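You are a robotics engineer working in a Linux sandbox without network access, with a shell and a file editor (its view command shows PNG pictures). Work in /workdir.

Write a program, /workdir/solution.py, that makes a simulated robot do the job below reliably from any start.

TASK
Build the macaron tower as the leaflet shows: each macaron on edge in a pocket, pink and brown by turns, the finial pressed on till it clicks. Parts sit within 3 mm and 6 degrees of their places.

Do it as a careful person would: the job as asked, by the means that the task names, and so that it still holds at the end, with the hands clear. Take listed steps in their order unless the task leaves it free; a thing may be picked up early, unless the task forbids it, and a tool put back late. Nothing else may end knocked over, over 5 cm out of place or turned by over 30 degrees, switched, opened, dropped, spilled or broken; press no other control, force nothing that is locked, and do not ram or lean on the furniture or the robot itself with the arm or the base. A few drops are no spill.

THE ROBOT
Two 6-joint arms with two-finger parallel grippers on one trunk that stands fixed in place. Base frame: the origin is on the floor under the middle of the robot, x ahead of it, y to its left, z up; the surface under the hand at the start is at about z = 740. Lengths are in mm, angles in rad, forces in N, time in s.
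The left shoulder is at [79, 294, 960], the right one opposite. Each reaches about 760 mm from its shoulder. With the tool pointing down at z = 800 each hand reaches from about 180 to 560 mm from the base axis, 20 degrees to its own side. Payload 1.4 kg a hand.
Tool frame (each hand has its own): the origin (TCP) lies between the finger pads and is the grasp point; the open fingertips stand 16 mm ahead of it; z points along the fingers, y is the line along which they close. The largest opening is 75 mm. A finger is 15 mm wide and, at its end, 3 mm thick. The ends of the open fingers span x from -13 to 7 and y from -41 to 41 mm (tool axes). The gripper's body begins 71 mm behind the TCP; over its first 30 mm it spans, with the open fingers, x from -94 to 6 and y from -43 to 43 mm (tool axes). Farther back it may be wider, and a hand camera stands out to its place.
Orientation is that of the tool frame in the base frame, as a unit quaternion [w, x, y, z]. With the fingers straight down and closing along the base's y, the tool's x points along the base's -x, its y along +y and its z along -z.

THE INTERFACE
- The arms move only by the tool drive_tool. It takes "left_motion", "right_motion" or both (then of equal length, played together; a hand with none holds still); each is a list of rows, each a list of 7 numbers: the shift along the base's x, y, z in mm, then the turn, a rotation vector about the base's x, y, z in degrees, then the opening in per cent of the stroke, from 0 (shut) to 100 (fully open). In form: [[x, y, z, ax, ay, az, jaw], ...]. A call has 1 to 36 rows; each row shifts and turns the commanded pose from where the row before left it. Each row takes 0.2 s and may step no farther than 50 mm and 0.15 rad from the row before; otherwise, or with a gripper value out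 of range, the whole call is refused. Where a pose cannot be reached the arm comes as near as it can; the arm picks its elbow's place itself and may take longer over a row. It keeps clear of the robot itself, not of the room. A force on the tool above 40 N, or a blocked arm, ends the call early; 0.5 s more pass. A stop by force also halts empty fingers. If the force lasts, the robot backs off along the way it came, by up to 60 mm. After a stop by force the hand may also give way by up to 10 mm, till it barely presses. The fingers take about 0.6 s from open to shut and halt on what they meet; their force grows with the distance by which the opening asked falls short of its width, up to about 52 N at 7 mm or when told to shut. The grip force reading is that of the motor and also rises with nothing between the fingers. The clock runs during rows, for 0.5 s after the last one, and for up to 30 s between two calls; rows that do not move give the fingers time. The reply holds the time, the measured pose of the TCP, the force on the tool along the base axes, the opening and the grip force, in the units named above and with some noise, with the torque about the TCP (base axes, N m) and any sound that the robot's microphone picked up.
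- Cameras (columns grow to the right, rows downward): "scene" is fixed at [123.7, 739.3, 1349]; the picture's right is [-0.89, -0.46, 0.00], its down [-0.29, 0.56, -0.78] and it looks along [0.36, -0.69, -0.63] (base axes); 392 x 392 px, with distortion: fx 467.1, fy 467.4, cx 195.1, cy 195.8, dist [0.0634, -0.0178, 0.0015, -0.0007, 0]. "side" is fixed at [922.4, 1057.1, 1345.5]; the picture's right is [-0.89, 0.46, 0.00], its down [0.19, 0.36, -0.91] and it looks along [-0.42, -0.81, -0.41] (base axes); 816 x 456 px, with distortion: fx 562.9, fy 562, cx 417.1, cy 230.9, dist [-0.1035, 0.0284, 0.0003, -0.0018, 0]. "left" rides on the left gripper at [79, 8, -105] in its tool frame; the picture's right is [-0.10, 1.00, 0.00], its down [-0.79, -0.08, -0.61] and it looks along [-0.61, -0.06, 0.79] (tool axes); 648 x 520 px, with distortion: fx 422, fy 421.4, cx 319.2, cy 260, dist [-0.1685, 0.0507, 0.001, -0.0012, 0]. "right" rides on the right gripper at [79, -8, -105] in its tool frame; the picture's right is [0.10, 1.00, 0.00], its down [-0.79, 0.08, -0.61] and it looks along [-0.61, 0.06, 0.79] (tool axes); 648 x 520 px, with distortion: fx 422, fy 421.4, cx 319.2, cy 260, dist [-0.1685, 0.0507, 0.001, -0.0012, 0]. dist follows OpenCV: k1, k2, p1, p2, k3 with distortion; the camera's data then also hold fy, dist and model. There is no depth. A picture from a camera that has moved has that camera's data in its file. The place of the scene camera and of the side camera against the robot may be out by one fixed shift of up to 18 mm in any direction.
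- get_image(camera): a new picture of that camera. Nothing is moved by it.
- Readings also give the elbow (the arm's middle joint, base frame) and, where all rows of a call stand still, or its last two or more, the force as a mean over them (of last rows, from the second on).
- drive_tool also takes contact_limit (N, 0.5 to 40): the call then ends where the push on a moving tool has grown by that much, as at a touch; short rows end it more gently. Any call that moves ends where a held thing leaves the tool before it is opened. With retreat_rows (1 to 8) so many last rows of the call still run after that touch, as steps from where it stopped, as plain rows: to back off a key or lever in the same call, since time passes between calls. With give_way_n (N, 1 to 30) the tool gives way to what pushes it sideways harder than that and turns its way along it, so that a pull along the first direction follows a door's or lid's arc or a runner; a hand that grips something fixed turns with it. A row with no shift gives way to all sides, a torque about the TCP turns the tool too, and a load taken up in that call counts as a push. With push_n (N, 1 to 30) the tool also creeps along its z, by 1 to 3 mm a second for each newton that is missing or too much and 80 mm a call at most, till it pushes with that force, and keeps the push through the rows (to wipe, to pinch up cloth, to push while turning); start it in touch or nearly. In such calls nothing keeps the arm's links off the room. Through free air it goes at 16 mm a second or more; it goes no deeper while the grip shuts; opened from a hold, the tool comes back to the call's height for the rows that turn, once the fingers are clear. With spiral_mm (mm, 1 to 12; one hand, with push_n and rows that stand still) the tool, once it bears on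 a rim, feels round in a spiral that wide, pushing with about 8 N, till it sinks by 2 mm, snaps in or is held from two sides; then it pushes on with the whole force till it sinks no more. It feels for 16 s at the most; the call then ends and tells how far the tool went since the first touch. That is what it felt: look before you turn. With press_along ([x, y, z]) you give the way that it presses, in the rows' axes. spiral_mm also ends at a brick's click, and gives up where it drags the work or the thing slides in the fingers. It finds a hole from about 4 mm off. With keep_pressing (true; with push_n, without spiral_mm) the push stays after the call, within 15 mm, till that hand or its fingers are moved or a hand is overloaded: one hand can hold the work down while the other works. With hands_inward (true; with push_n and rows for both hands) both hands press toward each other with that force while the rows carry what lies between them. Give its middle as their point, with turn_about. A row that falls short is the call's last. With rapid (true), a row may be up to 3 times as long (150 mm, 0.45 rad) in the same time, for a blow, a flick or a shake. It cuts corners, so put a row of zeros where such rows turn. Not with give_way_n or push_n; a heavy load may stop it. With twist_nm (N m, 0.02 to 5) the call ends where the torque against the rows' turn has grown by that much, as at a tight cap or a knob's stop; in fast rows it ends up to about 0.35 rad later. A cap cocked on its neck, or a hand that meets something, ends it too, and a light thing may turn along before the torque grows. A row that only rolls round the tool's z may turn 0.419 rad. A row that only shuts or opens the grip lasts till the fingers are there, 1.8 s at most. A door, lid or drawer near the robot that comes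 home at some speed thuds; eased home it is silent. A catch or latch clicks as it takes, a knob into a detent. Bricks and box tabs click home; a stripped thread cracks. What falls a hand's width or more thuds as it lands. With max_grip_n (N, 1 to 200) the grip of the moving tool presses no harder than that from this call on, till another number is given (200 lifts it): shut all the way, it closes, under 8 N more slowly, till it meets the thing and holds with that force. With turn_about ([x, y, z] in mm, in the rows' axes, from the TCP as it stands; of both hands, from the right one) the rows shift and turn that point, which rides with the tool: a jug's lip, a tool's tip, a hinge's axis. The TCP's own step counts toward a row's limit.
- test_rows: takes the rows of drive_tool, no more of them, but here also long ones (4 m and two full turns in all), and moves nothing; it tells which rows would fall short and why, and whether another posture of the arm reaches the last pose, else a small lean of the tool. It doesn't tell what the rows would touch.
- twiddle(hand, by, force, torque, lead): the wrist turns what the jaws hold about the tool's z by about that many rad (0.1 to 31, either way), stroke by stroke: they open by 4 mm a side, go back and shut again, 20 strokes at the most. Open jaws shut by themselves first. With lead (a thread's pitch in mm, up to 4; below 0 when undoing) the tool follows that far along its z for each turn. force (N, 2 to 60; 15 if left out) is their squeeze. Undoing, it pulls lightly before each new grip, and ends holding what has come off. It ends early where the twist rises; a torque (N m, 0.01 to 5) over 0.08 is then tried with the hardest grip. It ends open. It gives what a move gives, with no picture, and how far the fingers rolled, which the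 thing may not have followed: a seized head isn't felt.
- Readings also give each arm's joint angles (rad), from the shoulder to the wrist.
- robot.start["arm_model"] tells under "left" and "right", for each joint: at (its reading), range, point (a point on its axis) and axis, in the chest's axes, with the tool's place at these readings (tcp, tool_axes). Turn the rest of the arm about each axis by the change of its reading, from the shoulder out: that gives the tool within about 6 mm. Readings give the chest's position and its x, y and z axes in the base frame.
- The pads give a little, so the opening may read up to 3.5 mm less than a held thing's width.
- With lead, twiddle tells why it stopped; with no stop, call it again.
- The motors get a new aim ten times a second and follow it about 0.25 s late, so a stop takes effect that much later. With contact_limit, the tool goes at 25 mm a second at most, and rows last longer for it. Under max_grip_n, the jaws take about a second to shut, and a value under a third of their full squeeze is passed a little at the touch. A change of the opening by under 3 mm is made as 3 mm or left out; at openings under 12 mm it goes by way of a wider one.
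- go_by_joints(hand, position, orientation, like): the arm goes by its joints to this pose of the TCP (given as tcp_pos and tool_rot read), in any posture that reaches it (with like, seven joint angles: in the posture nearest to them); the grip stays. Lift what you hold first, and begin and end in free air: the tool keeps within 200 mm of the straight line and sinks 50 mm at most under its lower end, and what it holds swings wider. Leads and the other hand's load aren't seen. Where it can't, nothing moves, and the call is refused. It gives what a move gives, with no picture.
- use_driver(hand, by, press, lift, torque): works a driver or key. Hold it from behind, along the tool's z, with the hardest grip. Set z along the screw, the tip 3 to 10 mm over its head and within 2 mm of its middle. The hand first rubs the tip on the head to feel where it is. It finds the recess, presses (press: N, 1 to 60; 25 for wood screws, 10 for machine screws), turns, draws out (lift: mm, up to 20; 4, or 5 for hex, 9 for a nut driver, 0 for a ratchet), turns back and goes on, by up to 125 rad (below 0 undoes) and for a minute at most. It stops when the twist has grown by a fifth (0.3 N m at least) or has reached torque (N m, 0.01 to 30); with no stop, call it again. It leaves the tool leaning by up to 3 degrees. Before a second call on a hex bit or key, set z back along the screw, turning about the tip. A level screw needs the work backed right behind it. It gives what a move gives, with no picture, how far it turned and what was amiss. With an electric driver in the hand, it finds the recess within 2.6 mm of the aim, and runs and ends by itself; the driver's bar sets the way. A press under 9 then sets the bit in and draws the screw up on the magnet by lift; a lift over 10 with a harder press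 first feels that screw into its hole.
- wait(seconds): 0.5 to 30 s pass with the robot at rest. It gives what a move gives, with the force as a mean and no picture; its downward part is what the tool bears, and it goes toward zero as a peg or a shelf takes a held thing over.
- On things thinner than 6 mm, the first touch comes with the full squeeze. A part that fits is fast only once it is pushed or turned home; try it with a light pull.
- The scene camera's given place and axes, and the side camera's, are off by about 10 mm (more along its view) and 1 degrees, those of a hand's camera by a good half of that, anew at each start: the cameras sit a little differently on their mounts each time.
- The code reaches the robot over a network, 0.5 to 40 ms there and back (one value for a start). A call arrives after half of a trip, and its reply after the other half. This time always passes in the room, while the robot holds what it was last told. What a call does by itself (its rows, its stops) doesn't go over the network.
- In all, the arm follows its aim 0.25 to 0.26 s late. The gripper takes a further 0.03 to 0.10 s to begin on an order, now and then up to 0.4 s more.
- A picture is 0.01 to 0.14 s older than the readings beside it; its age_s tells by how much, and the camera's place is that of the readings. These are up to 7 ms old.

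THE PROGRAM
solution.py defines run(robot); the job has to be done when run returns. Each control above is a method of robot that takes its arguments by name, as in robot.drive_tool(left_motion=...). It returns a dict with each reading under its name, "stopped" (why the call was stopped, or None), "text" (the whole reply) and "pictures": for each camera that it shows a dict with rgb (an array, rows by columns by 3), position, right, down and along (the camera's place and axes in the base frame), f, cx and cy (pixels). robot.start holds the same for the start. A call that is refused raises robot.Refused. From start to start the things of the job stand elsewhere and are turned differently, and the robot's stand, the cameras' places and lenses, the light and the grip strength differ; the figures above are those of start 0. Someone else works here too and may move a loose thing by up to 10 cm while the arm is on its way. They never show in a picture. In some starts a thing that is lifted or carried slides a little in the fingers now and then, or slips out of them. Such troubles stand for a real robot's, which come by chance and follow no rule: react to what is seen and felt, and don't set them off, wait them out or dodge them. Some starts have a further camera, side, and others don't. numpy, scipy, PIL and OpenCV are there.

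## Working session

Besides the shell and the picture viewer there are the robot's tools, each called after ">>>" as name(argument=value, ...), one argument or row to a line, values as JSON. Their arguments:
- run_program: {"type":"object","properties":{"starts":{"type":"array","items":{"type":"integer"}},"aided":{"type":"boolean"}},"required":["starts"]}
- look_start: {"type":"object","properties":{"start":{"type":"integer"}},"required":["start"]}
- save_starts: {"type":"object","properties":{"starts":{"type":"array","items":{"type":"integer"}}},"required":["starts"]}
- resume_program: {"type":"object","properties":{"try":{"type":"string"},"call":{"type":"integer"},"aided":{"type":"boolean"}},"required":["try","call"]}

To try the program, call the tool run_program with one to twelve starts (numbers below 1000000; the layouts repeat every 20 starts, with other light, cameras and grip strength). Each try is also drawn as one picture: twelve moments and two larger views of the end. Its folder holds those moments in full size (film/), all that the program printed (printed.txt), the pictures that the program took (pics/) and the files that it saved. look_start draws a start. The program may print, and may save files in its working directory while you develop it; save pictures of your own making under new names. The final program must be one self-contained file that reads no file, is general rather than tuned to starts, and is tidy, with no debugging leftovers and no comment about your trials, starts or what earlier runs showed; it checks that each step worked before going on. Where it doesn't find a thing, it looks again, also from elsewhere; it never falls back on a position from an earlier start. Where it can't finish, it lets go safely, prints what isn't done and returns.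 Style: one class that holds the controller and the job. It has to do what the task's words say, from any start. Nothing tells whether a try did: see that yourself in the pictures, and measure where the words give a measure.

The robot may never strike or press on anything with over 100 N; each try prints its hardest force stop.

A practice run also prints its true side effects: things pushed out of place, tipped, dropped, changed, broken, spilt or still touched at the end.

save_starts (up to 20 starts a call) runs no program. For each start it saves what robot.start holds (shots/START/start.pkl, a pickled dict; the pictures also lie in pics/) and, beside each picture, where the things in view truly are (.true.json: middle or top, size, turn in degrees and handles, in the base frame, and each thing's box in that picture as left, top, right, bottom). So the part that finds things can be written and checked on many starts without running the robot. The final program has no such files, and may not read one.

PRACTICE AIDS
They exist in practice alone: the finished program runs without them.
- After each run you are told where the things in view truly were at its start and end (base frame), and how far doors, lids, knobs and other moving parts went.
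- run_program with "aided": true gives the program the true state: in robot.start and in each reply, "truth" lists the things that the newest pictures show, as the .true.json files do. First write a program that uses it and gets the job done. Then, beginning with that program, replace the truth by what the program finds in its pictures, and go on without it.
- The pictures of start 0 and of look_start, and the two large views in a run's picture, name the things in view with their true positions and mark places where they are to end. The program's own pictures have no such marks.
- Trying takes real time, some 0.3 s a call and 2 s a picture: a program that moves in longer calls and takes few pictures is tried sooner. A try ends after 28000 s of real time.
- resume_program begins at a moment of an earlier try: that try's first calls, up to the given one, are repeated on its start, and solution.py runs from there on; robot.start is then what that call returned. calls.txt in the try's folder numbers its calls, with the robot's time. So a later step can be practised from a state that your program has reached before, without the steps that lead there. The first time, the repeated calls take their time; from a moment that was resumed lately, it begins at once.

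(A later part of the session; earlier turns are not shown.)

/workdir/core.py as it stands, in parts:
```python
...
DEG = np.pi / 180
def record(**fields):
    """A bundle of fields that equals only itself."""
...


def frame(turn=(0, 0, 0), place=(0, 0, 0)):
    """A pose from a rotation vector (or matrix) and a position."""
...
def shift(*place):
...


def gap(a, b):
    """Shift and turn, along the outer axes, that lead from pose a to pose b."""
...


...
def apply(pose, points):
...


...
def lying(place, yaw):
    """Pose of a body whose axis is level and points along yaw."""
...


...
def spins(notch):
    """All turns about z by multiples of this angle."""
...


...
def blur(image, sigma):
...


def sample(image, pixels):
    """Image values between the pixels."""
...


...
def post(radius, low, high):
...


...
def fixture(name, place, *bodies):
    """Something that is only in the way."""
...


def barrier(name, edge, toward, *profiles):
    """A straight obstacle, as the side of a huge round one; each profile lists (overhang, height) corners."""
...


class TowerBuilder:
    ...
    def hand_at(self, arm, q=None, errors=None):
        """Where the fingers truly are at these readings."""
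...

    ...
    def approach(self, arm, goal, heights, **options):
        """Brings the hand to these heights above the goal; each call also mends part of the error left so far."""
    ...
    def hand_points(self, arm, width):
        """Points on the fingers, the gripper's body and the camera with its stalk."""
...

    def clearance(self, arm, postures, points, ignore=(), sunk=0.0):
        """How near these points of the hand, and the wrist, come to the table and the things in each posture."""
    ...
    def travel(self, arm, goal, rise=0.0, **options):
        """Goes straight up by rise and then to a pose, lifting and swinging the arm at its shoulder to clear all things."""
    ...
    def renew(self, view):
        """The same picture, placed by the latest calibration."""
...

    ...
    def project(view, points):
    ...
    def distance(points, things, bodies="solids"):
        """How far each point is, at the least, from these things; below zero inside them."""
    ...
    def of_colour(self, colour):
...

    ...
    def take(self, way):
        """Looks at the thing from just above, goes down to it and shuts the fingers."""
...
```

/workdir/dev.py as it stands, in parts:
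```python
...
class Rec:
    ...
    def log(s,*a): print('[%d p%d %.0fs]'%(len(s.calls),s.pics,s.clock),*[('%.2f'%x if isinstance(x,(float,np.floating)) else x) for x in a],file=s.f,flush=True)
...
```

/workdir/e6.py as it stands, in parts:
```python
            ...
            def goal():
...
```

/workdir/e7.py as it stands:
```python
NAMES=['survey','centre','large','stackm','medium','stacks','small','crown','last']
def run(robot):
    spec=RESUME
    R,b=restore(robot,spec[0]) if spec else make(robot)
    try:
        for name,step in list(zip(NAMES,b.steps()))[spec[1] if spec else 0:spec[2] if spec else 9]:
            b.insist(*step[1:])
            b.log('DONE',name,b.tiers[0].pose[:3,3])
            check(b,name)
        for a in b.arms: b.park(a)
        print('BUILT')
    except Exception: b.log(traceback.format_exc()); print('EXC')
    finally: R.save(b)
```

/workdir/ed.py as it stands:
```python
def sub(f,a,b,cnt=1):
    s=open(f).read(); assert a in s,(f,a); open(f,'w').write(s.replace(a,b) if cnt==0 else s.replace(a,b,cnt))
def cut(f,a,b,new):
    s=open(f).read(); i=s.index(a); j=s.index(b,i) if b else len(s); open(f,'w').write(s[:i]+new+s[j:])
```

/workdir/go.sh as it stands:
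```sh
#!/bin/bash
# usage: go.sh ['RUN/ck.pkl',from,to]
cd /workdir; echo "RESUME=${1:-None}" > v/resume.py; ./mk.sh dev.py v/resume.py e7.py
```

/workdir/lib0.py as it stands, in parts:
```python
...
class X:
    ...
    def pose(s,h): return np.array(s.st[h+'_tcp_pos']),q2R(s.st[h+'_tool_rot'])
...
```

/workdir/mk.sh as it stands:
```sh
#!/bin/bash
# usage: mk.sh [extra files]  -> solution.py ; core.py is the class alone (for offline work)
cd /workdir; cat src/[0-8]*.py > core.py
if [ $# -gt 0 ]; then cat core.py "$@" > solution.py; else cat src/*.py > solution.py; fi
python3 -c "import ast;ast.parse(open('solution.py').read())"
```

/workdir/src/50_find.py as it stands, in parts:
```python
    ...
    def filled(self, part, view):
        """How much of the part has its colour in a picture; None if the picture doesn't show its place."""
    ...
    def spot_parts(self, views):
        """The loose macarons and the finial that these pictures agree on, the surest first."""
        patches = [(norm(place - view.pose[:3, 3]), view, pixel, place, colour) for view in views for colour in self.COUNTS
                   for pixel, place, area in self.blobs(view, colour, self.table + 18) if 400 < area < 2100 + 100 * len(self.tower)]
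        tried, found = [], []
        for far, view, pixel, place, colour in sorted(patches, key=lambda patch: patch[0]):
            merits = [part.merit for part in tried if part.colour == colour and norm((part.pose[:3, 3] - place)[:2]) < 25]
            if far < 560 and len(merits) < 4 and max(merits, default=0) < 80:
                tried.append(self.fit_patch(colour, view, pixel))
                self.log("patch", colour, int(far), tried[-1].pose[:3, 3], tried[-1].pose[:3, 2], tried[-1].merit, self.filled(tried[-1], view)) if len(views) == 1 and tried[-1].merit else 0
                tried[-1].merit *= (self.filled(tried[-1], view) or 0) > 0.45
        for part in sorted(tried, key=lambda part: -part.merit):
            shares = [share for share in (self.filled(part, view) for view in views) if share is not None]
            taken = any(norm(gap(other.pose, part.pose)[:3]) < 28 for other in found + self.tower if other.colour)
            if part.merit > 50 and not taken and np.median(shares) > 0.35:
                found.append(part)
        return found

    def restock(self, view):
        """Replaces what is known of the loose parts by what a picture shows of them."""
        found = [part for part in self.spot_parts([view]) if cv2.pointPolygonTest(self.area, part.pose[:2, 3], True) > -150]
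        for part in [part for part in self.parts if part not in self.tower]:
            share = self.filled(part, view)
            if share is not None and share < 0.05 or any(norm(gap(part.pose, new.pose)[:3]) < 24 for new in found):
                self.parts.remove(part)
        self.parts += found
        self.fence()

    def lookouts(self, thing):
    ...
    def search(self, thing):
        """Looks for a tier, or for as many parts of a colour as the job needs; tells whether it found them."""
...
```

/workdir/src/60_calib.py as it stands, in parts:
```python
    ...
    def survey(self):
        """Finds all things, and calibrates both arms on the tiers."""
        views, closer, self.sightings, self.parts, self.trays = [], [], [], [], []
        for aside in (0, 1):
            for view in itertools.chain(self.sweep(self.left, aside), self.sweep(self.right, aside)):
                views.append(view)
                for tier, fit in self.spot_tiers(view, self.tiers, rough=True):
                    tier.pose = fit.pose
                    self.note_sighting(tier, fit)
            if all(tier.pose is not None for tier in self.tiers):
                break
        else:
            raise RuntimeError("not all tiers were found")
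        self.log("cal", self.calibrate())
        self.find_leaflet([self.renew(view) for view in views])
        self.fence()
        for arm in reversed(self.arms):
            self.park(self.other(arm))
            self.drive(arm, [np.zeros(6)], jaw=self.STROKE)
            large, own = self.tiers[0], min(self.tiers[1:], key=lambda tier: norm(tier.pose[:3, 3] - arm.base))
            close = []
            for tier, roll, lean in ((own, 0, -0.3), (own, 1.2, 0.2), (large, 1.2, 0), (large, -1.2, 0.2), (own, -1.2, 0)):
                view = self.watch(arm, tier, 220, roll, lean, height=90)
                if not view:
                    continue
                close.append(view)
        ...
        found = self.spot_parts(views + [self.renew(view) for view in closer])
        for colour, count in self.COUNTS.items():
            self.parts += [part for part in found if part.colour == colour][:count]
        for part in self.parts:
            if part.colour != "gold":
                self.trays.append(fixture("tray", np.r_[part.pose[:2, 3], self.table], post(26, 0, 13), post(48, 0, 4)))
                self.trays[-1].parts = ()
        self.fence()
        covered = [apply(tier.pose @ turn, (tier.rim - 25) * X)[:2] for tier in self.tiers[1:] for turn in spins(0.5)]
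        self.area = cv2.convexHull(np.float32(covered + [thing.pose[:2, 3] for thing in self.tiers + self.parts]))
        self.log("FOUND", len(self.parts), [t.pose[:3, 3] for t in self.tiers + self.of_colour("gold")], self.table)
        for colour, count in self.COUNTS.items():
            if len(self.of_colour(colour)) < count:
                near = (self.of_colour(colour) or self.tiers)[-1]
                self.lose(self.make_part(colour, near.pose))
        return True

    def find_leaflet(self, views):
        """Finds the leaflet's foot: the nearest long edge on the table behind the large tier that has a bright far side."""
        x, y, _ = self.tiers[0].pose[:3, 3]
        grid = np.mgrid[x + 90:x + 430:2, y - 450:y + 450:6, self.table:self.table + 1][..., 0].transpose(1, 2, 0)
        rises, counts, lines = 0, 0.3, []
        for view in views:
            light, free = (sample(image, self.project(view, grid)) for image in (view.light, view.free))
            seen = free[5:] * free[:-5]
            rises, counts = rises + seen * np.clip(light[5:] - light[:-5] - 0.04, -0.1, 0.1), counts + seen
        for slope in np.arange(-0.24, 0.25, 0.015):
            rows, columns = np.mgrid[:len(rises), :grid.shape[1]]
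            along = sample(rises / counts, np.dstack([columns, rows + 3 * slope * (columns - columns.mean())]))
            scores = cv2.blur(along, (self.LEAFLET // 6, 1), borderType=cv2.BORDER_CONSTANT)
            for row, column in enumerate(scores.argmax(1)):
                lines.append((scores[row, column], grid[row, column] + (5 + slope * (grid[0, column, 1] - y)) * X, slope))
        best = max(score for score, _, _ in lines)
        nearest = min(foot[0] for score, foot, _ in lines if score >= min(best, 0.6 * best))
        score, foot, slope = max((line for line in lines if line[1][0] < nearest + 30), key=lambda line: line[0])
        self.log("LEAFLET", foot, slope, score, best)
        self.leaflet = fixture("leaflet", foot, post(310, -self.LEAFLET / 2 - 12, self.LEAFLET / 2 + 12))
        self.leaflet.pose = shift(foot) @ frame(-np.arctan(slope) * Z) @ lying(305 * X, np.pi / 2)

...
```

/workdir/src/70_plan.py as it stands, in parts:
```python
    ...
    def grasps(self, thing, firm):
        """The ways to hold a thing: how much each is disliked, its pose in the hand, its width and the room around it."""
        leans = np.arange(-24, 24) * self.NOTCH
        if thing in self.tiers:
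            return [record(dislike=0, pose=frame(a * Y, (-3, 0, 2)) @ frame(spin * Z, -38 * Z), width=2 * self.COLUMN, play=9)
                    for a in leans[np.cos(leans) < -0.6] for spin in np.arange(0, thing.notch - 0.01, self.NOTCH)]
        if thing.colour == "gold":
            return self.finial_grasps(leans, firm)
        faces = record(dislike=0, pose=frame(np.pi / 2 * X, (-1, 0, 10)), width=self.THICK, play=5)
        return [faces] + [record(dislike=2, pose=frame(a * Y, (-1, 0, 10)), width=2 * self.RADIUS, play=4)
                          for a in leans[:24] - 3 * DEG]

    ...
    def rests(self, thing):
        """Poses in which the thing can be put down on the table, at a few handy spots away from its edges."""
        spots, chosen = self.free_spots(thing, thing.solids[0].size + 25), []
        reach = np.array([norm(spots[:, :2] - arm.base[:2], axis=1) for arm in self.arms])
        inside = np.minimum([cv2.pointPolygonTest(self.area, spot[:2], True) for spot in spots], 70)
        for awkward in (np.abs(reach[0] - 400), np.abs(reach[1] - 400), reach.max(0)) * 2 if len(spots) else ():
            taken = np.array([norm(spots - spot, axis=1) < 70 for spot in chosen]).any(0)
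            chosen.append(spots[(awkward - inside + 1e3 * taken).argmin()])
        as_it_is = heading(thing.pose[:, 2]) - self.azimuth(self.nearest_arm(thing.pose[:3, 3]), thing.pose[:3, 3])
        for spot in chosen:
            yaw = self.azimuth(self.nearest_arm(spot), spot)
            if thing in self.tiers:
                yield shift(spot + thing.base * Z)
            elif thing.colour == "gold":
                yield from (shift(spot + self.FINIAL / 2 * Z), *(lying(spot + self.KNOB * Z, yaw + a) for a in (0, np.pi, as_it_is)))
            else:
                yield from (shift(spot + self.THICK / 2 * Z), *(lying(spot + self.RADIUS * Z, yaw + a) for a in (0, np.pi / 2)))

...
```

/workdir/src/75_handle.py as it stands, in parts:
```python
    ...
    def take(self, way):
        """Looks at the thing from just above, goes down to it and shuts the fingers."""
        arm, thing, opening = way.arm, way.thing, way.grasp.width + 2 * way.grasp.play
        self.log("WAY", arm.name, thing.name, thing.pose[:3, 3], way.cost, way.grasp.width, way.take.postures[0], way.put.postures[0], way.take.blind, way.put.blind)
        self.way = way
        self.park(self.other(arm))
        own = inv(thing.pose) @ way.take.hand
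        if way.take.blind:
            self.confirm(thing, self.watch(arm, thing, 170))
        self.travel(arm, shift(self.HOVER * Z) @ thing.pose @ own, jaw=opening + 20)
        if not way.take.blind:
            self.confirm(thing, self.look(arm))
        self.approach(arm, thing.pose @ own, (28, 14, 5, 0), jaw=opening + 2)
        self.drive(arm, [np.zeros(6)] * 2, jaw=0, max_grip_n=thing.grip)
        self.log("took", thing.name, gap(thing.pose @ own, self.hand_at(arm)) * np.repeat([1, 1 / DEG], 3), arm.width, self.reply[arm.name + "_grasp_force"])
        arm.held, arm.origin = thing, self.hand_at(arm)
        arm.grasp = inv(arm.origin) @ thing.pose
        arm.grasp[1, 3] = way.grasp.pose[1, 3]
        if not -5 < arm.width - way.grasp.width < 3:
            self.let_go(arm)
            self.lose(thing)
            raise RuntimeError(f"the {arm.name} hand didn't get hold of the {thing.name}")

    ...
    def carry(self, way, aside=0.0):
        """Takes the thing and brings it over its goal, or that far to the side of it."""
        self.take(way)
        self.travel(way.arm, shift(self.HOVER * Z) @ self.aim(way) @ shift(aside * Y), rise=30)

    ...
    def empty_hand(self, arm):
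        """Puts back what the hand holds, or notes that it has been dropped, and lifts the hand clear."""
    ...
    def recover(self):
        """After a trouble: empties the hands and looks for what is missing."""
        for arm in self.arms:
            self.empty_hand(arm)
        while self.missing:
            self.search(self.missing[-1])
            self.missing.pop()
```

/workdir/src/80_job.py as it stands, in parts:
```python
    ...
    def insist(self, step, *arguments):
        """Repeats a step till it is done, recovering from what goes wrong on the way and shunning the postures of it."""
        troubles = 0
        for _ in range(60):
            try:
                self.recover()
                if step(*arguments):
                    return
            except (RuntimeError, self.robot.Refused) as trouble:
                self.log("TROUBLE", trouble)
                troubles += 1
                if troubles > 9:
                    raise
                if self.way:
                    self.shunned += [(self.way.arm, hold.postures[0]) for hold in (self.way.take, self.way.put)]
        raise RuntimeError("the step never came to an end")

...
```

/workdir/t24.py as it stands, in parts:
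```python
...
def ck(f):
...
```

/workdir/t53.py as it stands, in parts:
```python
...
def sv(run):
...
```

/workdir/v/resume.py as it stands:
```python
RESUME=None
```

```bash
cd /workdir && cat > /tmp/p1.py <<'E'
from ed import *
s=open('src/60_calib.py').read()
a=s.index('    def find_leaflet'); 
s=s[:a]+'''    def find_foot(self, views, origin, depth):
        """The middle of the nearest edge on the table, as long as the leaflet's, that is brighter on its far side.

        It is looked for up to this depth along the origin's x axis; the pose found has its x axis across the edge.
        """
        grid = apply(origin, np.mgrid[:depth:2, -450:451:6, :1][..., 0].transpose(1, 2, 0))
        rises, counts, lines = 0, 0.3, []
        for view in views:
            light, free = (sample(image, self.project(view, grid)) for image in (view.light, view.free))
            seen = free[5:] * free[:-5]
            rises, counts = rises + seen * np.clip(light[5:] - light[:-5] - 0.04, -0.1, 0.1), counts + seen
        rows, columns = np.indices(rises.shape)
        for slope in np.arange(-0.24, 0.25, 0.015):
            along = sample(rises / counts, np.dstack([columns, rows + 3 * slope * (columns - 75)]))
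            scores = cv2.blur(along, (self.LEAFLET // 6, 1), borderType=cv2.BORDER_CONSTANT)
            lines += [(scores[row, column], 2 * row + 5 + slope * (6 * column - 450), 6 * column - 450, slope)
                      for row, column in enumerate(scores.argmax(1))]
        best = max(lines)[0]
        nearest = min(far for score, far, _, _ in lines if score >= min(best, 0.6 * best))
        score, far, aside, slope = max(line for line in lines if line[1] < nearest + 30)
        self.log("FOOT", apply(origin, (far, aside, 0)), slope, score, best)
        return origin @ frame(-np.arctan(slope) * Z, (far, aside, 0))

    def fence(self, views):
        """Finds the leaflet behind the large tier and the wall on the right, which may have a sill."""
        views, middle = [self.renew(view) for view in views], shift(*self.tiers[0].pose[:2, 3], self.table)
        foot = self.find_foot(views, middle @ shift(90 * X), 340)
        side = self.find_foot(views, middle @ frame(-np.pi / 2 * Z, -430 * Y), 350)
        self.leaflet = fixture("leaflet", 0, post(310, -self.LEAFLET / 2 - 12, self.LEAFLET / 2 + 12))
        self.leaflet.pose = foot @ lying(305 * X, np.pi / 2)
        self.room = [self.leaflet, barrier("wall", side[:3, 3] + 8 * Y, Y, [(0, 0), (0, 900)], [(60, 290), (60, 380)]),
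                     barrier("back", foot[:3, 3] + 110 * X, -X, [(0, 0), (-220, 400)])]
        return foot
'''
open('src/60_calib.py','w').write(s)
E
PYTHONPATH=/workdir python3 /tmp/p1.py && ./go.sh && cat > t54.py <<'E'
from t53 import *
ims=[]
for run in sys.argv[1:]:
    b,V=sv(run); out=[]
    b.log=lambda *a: out.append(a)
    t=time.time(); b.fence(V[:12]); print(run,*[np.round(x,3) for o in out for x in o[1:]],'rel',out[1][1][1]-b.tiers[0].pose[1,3], min(p.pose[1,3] for p in b.parts+b.tiers)-out[1][1][1])
    xs=np.arange(950,250,-2.5); ys=np.arange(400,-800,-2.5); P=np.array([[(x,y,b.table) for y in ys] for x in xs],float)
    acc=0;n=1e-3
    for v in V[:12]:
        px=b.project(v,P); f=sample(v.free,px)[...,None]*(1e5/((P-v.pose[:3,3])**2).sum(-1,keepdims=True))**3; acc=acc+f*sample(v.rgb[...,::-1].astype(np.float32),px); n=n+f
    im=np.clip(acc/n,0,255).astype(np.uint8)
    for k,o in enumerate(out):
        f,s=o[1],o[2]; a=[(int((400-f[1]-d)/2.5),int((950-f[0]-s*d)/2.5)) if k==0 else (int((400-f[1]+s*d)/2.5),int((950-f[0]-d)/2.5)) for d in(-210,210)]
        for q in a: cv2.circle(im,q,3,(0,0,255),1)
    cv2.putText(im,run,(3,14),0,.5,(0,255,255),1); ims.append(im)
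while len(ims)%4: ims.append(ims[0]*0)
cv2.imwrite('v/a.jpg',np.vstack([np.hstack(ims[k:k+4]) for k in range(0,len(ims),4)]))
E
python3 t54.py $(ls -d runs/0{19,2,3}*/ck_survey* | cut -d/ -f2 | grep -v "019_start8\|019_start12") 2>&1 | cut -c1-190
```

```text
019_start13 [675.38 -34.82 741.49] 0.0 0.089 0.089 [ 676.38 -690.1   741.49] -0.045 0.071 0.071 rel -583.28 145.3721901025183
019_start14 [573.23  59.92 741.93] 0.075 0.078 0.078 [ 579.28 -585.08  741.93] 0.0 0.08 0.08 rel -579.0 189.97878632830054
022_start12 [585.24 143.15 741.82] -0.03 0.072 0.072 [ 384.04 -493.85  741.82] 0.0 0.087 0.087 rel -577.0 264.19419826153137
022_start17 [647.99  31.95 740.81] -0.06 0.081 0.081 [ 506.62 -578.87  740.81] -0.03 0.074 0.074 rel -616.82 269.78808945257873
022_start6 [721.13 -27.89 741.43] 0.03 0.086 0.086 [ 681.59 -625.68  741.43] -0.06 0.079 0.079 rel -579.8 142.2116329004471
022_start8 [706.4  112.16 741.71] 0.0 0.089 0.089 [ 475.4  -490.84  741.71] 0.0 0.084 0.084 rel -597.0 243.93698349451097
024_start0 [705.35  36.29 740.99] -0.135 0.066 0.066 [ 606.73 -522.75  740.99] -0.03 0.083 0.083 rel -571.0400000000001 182.95839922551016
024_start1 [ 741.29 -115.34  740.82] -0.09 0.086 0.086 [ 683.75 -675.32  740.82] -0.03 0.077 0.077 rel -565.98 226.86798310294705
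024_start15 [682.64 147.9  741.12] -0.015 0.086 0.086 [ 544.81 -523.75  741.12] -0.015 0.083 0.083 rel -593.65 246.4249253578884
024_start3 [681.24 156.93 742.03] 0.15 0.087 0.087 [ 513.24 -497.08  742.03] -0.015 0.085 0.085 rel -594.0100000000001 202.5623100506392
024_start4 [733.83 -56.25 740.93] -0.09 0.086 0.086 [ 591.75 -630.71  740.93] -0.03 0.067 0.067 rel -586.46 235.05696335340986
024_start9 [698.72 -77.79 741.37] 0.09 0.084 0.084 [ 661.28 -597.28  741.37] -0.015 0.079 0.079 rel -603.49 269.0032820818123
030_start26 [723.22 -26.02 741.42] 0.015 0.088 0.088 [ 627.95 -630.05  741.42] -0.045 0.077 0.077 rel -586.03 146.07719650468727
030_start27 [726.26  74.82 740.8 ] 0.075 0.066 0.066 [ 462.31 -588.18  740.8 ] 0.0 0.078 0.078 rel -597.0000000000001 284.1748273227497
030_start28 [706.21 105.58 741.2 ] 0.0 0.089 0.089 [ 445.21 -488.96  741.2 ] 0.015 0.086 0.086 rel -594.55 239.70200773120857
030_start30 [705.31 -76.92 740.84] 0.06 0.087 0.087 [ 677.23 -669.8   740.84] -0.03 0.062 0.062 rel -574.8800000000001 222.750927024573
030_start32 [587.83 146.57 741.52] -0.03 0.08 0.08 [ 372.63 -490.7   741.52] -0.015 0.086 0.086 rel -577.2700000000001 265.16488463115377
030_start36 [642.06 151.59 741.21] 0.045 0.079 0.079 [ 393.6  -488.67  741.21] -0.015 0.085 0.085 rel -652.26 274.41322917123796
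030_start37 [651.05  29.99 740.61] -0.06 0.084 0.084 [ 501.69 -583.01  740.61] 0.0 0.077 0.077 rel -619.0 268.4214844305105
030_start39 [743.44  79.23 741.28] 0.09 0.091 0.091 [ 689.1  -642.32  741.28] -0.045 0.078 0.078 rel -595.5500000000001 140.2502021094354
```

View /workdir/v/a.jpg

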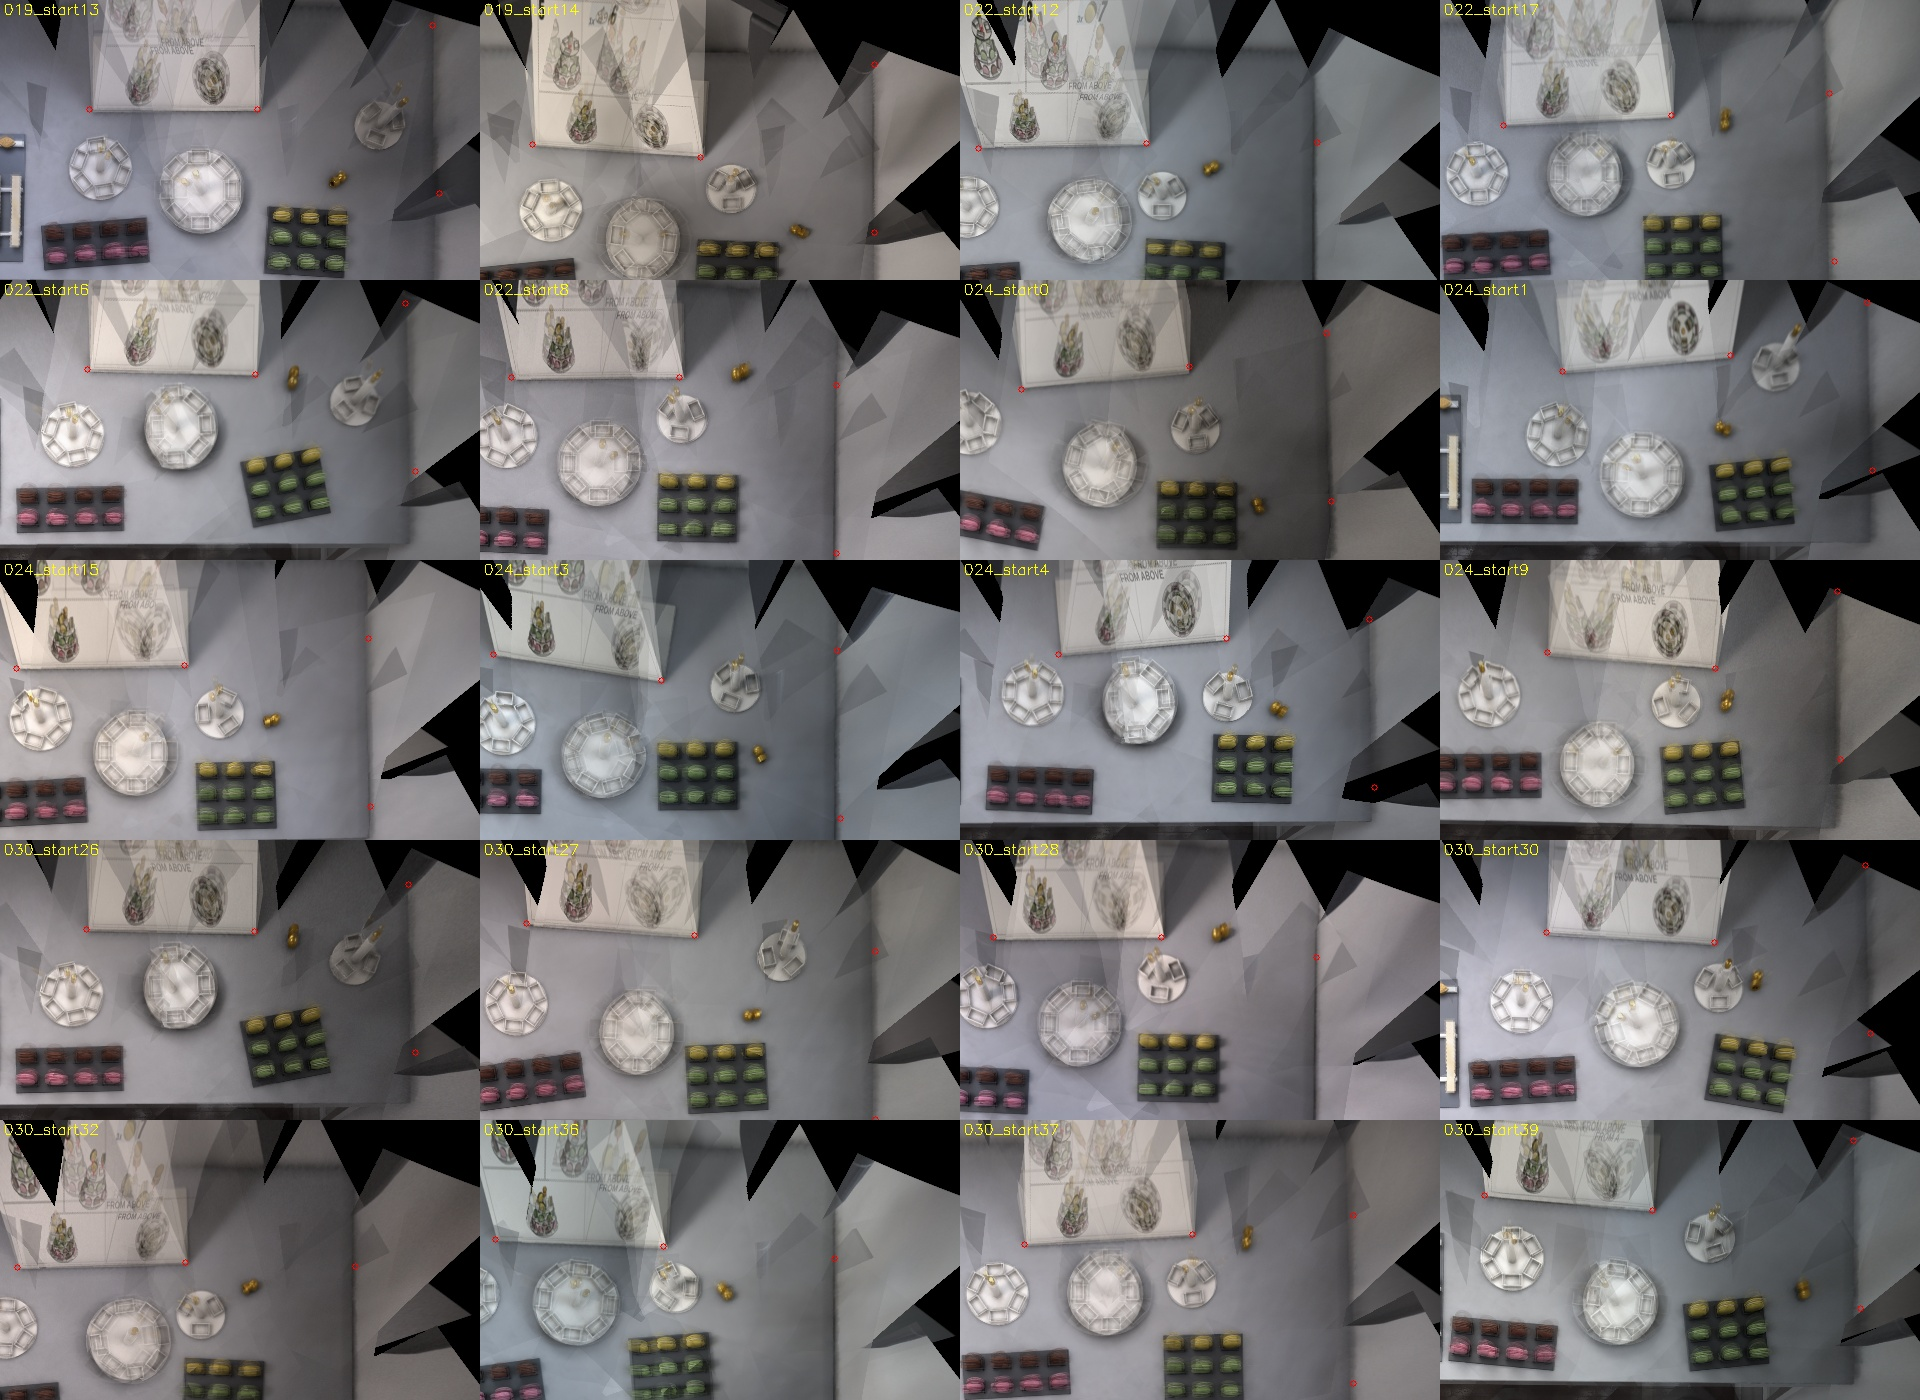

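```bash
cd /workdir && cat > /tmp/p1.py <<'E'
from ed import *
f='src/60_calib.py'
sub(f,'''        self.find_leaflet([self.renew(view) for view in views])
        self.fence()
        for arm in reversed''','''        self.fence(views)
        for arm in reversed''')
sub(f,'''                        self.fence()
                    self.note''','''                    self.note''')
sub(f,'''        self.find_leaflet([self.renew(view) for view in views])
''','''        foot = self.fence(views)
''')
sub(f,'''        self.fence()
        covered = [apply(tier.pose @ turn, (tier.rim - 25) * X)[:2] for tier in self.tiers[1:] for turn in spins(0.5)]
''','''        covered = [apply(tier.pose @ turn, (tier.rim - 25) * X)[:2] for tier in self.tiers[1:] for turn in spins(0.5)]
        covered += [apply(foot, end * self.LEAFLET / 2 * Y)[:2] for end in (-1, 1)]
''')
sub(f,'side[:3, 3] + 8 * Y','side[:3, 3] + 25 * Y')
sub(f,'"""Finds the leaflet behind the large tier and the wall on the right, which may have a sill."""','"""Finds the wall on the right, which may have a sill, and the leaflet behind the large tier; gives its foot."""')
f='src/50_find.py'
sub(f,'''        self.parts += found
        self.fence()
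''','''        self.parts += found
''')
sub(f,'''                tried[-1].merit *= (self.filled(tried[-1], view) or 0) > 0.45
''','''                ray = np.linspace(tried[-1].pose[:3, 3], view.pose[:3, 3], 60)[2:]
                hidden = self.distance(ray, [self.leaflet, *self.tower], "parts").min() < -3
                tried[-1].merit *= not hidden and (self.filled(tried[-1], view) or 0) > 0.45
''')
f='src/70_plan.py'
sub(f,'''        return [faces] + [record(dislike=2, pose=frame(a * Y, (-1, 0, 10)), width=2 * self.RADIUS, play=4)
                          for a in leans[:24] - 3 * DEG]''','''        return [faces] + [record(dislike=dislike, pose=frame(a * Y, (-1, 0, depth)), width=2 * self.RADIUS, play=4)
                          for a in leans[:24] - 3 * DEG for dislike, depth in ((2, 7), (3, 10))]''')
sub(f,'''        inside = np.minimum([cv2.pointPolygonTest(self.area, spot[:2], True) for spot in spots], 70)
''','''        inside = np.minimum([cv2.pointPolygonTest(self.area, spot[:2], True) for spot in spots], 70)
        inside += 1.5 * np.minimum(self.distance(spots + 20 * Z, [t for t in self.things if t is not thing]), 90)
''')
f='src/75_handle.py'
sub(f,'''        self.approach(arm, thing.pose @ own, (28, 14, 5, 0), jaw=opening + 2)
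''','''        self.approach(arm, thing.pose @ own, (28, 14, 5), jaw=opening + 2)
        for allowed in (2, 2.5, 3, 4):
            self.approach(arm, thing.pose @ own, (0,))
            if norm(gap(thing.pose @ own, self.hand_at(arm))[:3]) < allowed:
                break
        else:
            raise RuntimeError(f"the {arm.name} hand doesn't get down to the {thing.name}")
''')
sub(f,'shift(aside * Y), rise=30)','shift(aside * Y), rise=30, pace=24)')
sub(f,'''        """After a trouble: empties the hands and looks for what is missing."""
        for arm in self.arms:
            self.empty_hand(arm)
        while self.missing:
            self.search(self.missing[-1])
            self.missing.pop()
''','''        """After a trouble: empties the hands and looks for what is missing; tells how many searches were in vain."""
        vain = 0
        for arm in self.arms:
            self.empty_hand(arm)
        while self.missing:
            vain += not self.search(self.missing[-1])
            self.missing.pop()
        return vain
''')
f='src/80_job.py'
sub(f,'''                self.recover()
''','''                troubles += 3 * self.recover()
''')
E
PYTHONPATH=/workdir python3 /tmp/p1.py && ./go.sh && cat replay.py && time python3 replay.py 030_start27 | tail -3; head -20 /tmp/rp/log.txt | cut -c1-170
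```

```text
import pickle,sys,os,cv2,importlib.util
class End(BaseException): pass
class Fake:
    class Refused(Exception): pass
    def __init__(s,run):
        s.start,s.calls,_=pickle.load(open(f'/workdir/runs/{run}/rec.pkl','rb')); s.i=0
    def __getattr__(s,n):
        def call(**k):
            if s.i>=len(s.calls) or s.calls[s.i][0]!=n or (n=='get_image' and s.calls[s.i][1]!=k): print('replay ends at',s.i,'of',len(s.calls)); raise End()
            r=dict(s.calls[s.i][2]); s.i+=1
            r['pictures']={c:dict(p,rgb=cv2.imdecode(p['png'],1)) for c,p in r['pictures'].items()}
            return r
        return call
os.makedirs('/tmp/rp',exist_ok=True); os.chdir('/tmp/rp'); sys.path.insert(0,'/workdir'); import solution
try: solution.run(Fake(sys.argv[1]))
except End: pass
replay ends at 61 of 580
[26 p12 58s] cal [1.59 1.52 2.13 2.9  1.56 2.32 1.5  2.52 2.9 ]
[26 p12 58s] FOOT [720.77  67.57 739.83] 0.08 0.07 0.07
[26 p12 58s] FOOT [ 455.27 -591.43  739.83] 0.00 0.08 0.08
[29 p13 66s] right small tier 41 0.99 [84.92 47.52 -7.9   0.02  0.02  2.09]
[31 p14 69s] right small tier 53 0.97 [ 0.21  0.99  2.13  0.   -0.    0.  ]
[33 p15 75s] right large tier 149 0.99 [-0.36  6.69 -1.75  0.02  0.02  2.36]
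[35 p16 81s] right large tier 138 0.99 [ 5.65 -4.38  0.96 -0.    0.01  0.  ]
[37 p17 85s] right small tier 54 0.99 [-0.53  2.95  0.6   0.    0.    0.01]
[41 p18 98s] left medium tier 113 1.00 [ 9.83  5.08  4.04  0.01 -0.    2.1 ]
[43 p19 101s] left medium tier 112 1.00 [-0.17  8.96  6.42  0.02 -0.    2.09]
[45 p20 105s] left large tier 151 1.00 [ 6.86  7.39  5.94  0.02 -0.01  3.14]
[47 p21 110s] left large tier 130 0.96 [ 4.26 -7.79  8.13 -0.01  0.02  2.36]
[49 p22 113s] left medium tier 119 1.00 [ 7.81 -6.61  3.78  0.   -0.    2.09]
[49 p22 113s] cal [1.33 1.7  1.91 1.3  3.84 1.05 2.46 4.01 1.38 3.47 1.32 2.02 3.56 3.   1.77 1.14 2.19 2.69 2.13]
[49 p22 113s] FOOT [726.26  74.82 740.8 ] 0.08 0.07 0.07
[49 p22 113s] FOOT [ 462.31 -588.18  740.8 ] 0.00 0.08 0.08
[49 p22 113s] FOUND 18 [array([456.31,   8.82, 766.8 ]), array([538.45, 310.08, 744.8 ]), array([ 739.08, -304.01,  744.8 ]), array([ 507.72, -274.69,  749.07])] 740.80
[49 p22 113s] DONE survey [456.31   8.82 766.8 ]
[49 p22 113s] WAY left large tier [456.31   8.82 766.8 ] 0.52 22.00 [ 0.77  0.94  1.18  1.02  1.73 -1.74] [ 0.93  0.7   1.62  0.85  1.73 -1.58] False False
[51 p23 134s] refit large tier 126 0.99 [ 0.64 -0.11  1.1  -0.16  0.16  0.02]
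real	0m35.182s
user	0m35.066s
sys	0m0.786s
```

```bash
cd /workdir && cat > t56.py <<'E'
from t53 import *
def withfence(run,tag):
    b0,V=sv(run); b0.log=lambda*a:0; foot=b0.fence(V[:12])
    b=ck(glob.glob(f'runs/{run}/ck_{tag}_*.pkl')[0]); b.room=b0.room; b.leaflet=b0.leaflet
    b.area=cv2.convexHull(np.float32(list(b.area[:,0])+[apply(foot,e*210*Y)[:2] for e in(-1,1)])); return b
def trav(b,way):
    arm=way.arm; arm.q=way.take.postures[0]; arm.held=way.thing; arm.grasp=inv(way.take.hand)@way.thing.pose; arm.width=way.grasp.width
    def follow(arm,path,**k):
        pts=np.vstack([b.hand_points(arm,arm.width)]+[apply(arm.grasp,s.skin) for s in arm.held.solids])
        print('  clear',b.clearance(arm,path[::12],pts).round()); print('  path',[tuple(b.hand_at(arm,q)[:3,3].astype(int).tolist()) for q in path[::20]])
    b.follow=follow; b.travel(arm,shift(42*Z)@way.put.hand,rise=30); arm.held=None
def route(b,things,goal,push):
    for k in range(4):
        got=[]; b.relocate=got.append; t=time.time()
        w=b.route(things,goal,push); way=w or got[0]
        print('final' if w else 'step',way.arm.name,'%.1f'%way.cost,way.thing.pose[:3,3],way.goal[:3,3],way.goal[:3,2],way.take.postures[0],way.put.postures[0],'%.0fs'%(time.time()-t))
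        if TRAV: trav(b,way)
        if w: break
        way.thing.pose=way.put.hand@way.grasp.pose
TRAV=1
if __name__=='__main__':
    b=withfence('030_start27','medium'); route(b,[b.tiers[2]],b.tiers[1].pose@shift(0,0,56),7)
    TRAV=0
    for run in ('030_start39','030_start26','030_start32','030_start37','030_start30'):
        print(run); b=withfence(run,'small'); route(b,b.of_colour('gold'),b.tiers[2].pose@shift(0,0,52+19.1),30)
E
python3 t56.py | cut -c1-220
```

```text
step right 22.4 [ 739.08 -304.01  744.8 ] [560.   70.  744.8] [0. 0. 1.] [0.03 1.28 0.81 0.16 1.73 0.09] [ 0.54  1.09  1.18  0.08  1.08 -0.46] 5s
  clear [ 10.  93. 167. 214.  36.  52.  77. 211. 189. 122.  53.]
  path [(735, -303, 791), (732, -299, 928), (699, -204, 1000), (665, -114, 998), (617, -31, 998), (566, 45, 953), (559, 67, 835)]
final left 6.0 [560.   70.  744.8] [377.49  15.46 880.71] [ 0. -0.  1.] [0.45 1.09 0.94 0.75 1.66 0.2 ] [ 0.73  0.43  1.54  0.82  1.53 -0.12] 0s
  clear [ 10.  63. 112. 159. 179. 197. 214. 228. 231. 212.  39.]
  path [(556, 70, 793), (551, 71, 877), (502, 56, 953), (455, 44, 985), (407, 40, 1011), (366, 34, 1012), (373, 19, 966)]
030_start39
step right 2.7 [ 518.89 -502.07  748.91] [ 510.   -150.    753.04] [-0.95 -0.32  0.  ] [-0.41  1.07  1.08  0.77  1.39 -0.61] [ 0.33  0.95  1.29  0.64  1.55 -0.01] 19s
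step right 11.9 [ 510.   -150.    753.04] [ 510.   -150.    760.39] [0. 0. 1.] [ 0.33  0.65  2.12 -0.42  1.55 -0.01] [-0.01  1.07  1.39  0.7   0.75  1.54] 5s
final right 5.0 [ 510.   -150.    760.39] [421.69 -29.73 951.21] [ 0.   -0.01  1.  ] [0.33 0.92 1.35 0.61 1.56 0.05] [0.64 0.66 1.03 1.19 1.58 0.15] 1s
030_start26
step right 12.2 [ 689.81 -324.05  752.01] [ 580.   -150.    760.52] [0. 0. 1.] [-0.04  1.11  1.17  0.07  1.58 -0.03] [-0.01  1.11  1.3   0.47  0.79  1.86] 14s
final right 8.9 [ 580.   -150.    760.52] [428.87 -35.55 952.09] [ 0.01 -0.01  1.  ] [ 0.27  1.07  1.08  0.58  1.56 -0.05] [ 0.61  0.52  1.27  0.96  1.55 -0.03] 1s
030_start32
step right 10.2 [ 536.15 -222.82  745.86] [510.    50.   760.62] [0. 0. 1.] [-0.11  1.38  0.73  1.22  0.99  1.26] [ 0.67  0.94  1.37  0.14  1.53 -0.06] 9s
final left 3.0 [510.    50.   760.62] [332.83  73.76 951.01] [0.02 0.   1.  ] [ 0.58  1.16  0.9   1.08  1.55 -1.77] [ 0.8   0.32  1.56  1.28  1.54 -1.64] 1s
030_start37
step right 11.4 [ 641.95 -315.1   748.11] [ 520.   -240.    759.71] [0. 0. 1.] [-0.03  0.98  1.46  0.01  1.61  0.08] [ 0.46  1.02  1.51  0.63  2.38 -1.58] 34s
step right 0.7 [ 520.   -240.    759.71] [280.     0.   759.71] [0. 0. 1.] [0.03 0.94 1.29 0.98 1.58 1.66] [0.81 0.64 1.85 0.72 1.58 1.66] 9s
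final left 8.4 [280.     0.   759.71] [435.08  26.06 950.64] [ 0.01 -0.    1.  ] [ 0.94  0.53  2.12  0.12  1.52 -0.09] [0.64 0.57 1.2  1.01 1.56 0.02] 1s
030_start30
step right 6.1 [ 593.2  -386.6   750.86] [ 450.   -210.    752.59] [-0.97 -0.22  0.  ] [-0.01  1.19  0.91  0.97  1.85 -1.85] [0.05 0.97 1.36 0.98 1.36 0.93] 21s
step right 11.8 [ 450.   -210.    752.59] [ 520.   -210.    759.94] [0. 0. 1.] [ 0.22  0.5   2.45 -0.59  1.59 -0.03] [-0.14  1.16  1.21  0.94  0.8   1.34] 7s
final right 1.6 [ 520.   -210.    759.94] [377.27 -66.84 950.86] [-0. -0.  1.] [0.1  0.96 1.3  0.89 1.58 1.64] [0.52 0.45 1.39 1.31 1.57 1.64] 1s
```

```bash
cd /workdir; ./go.sh
```

```text
(no output)
```

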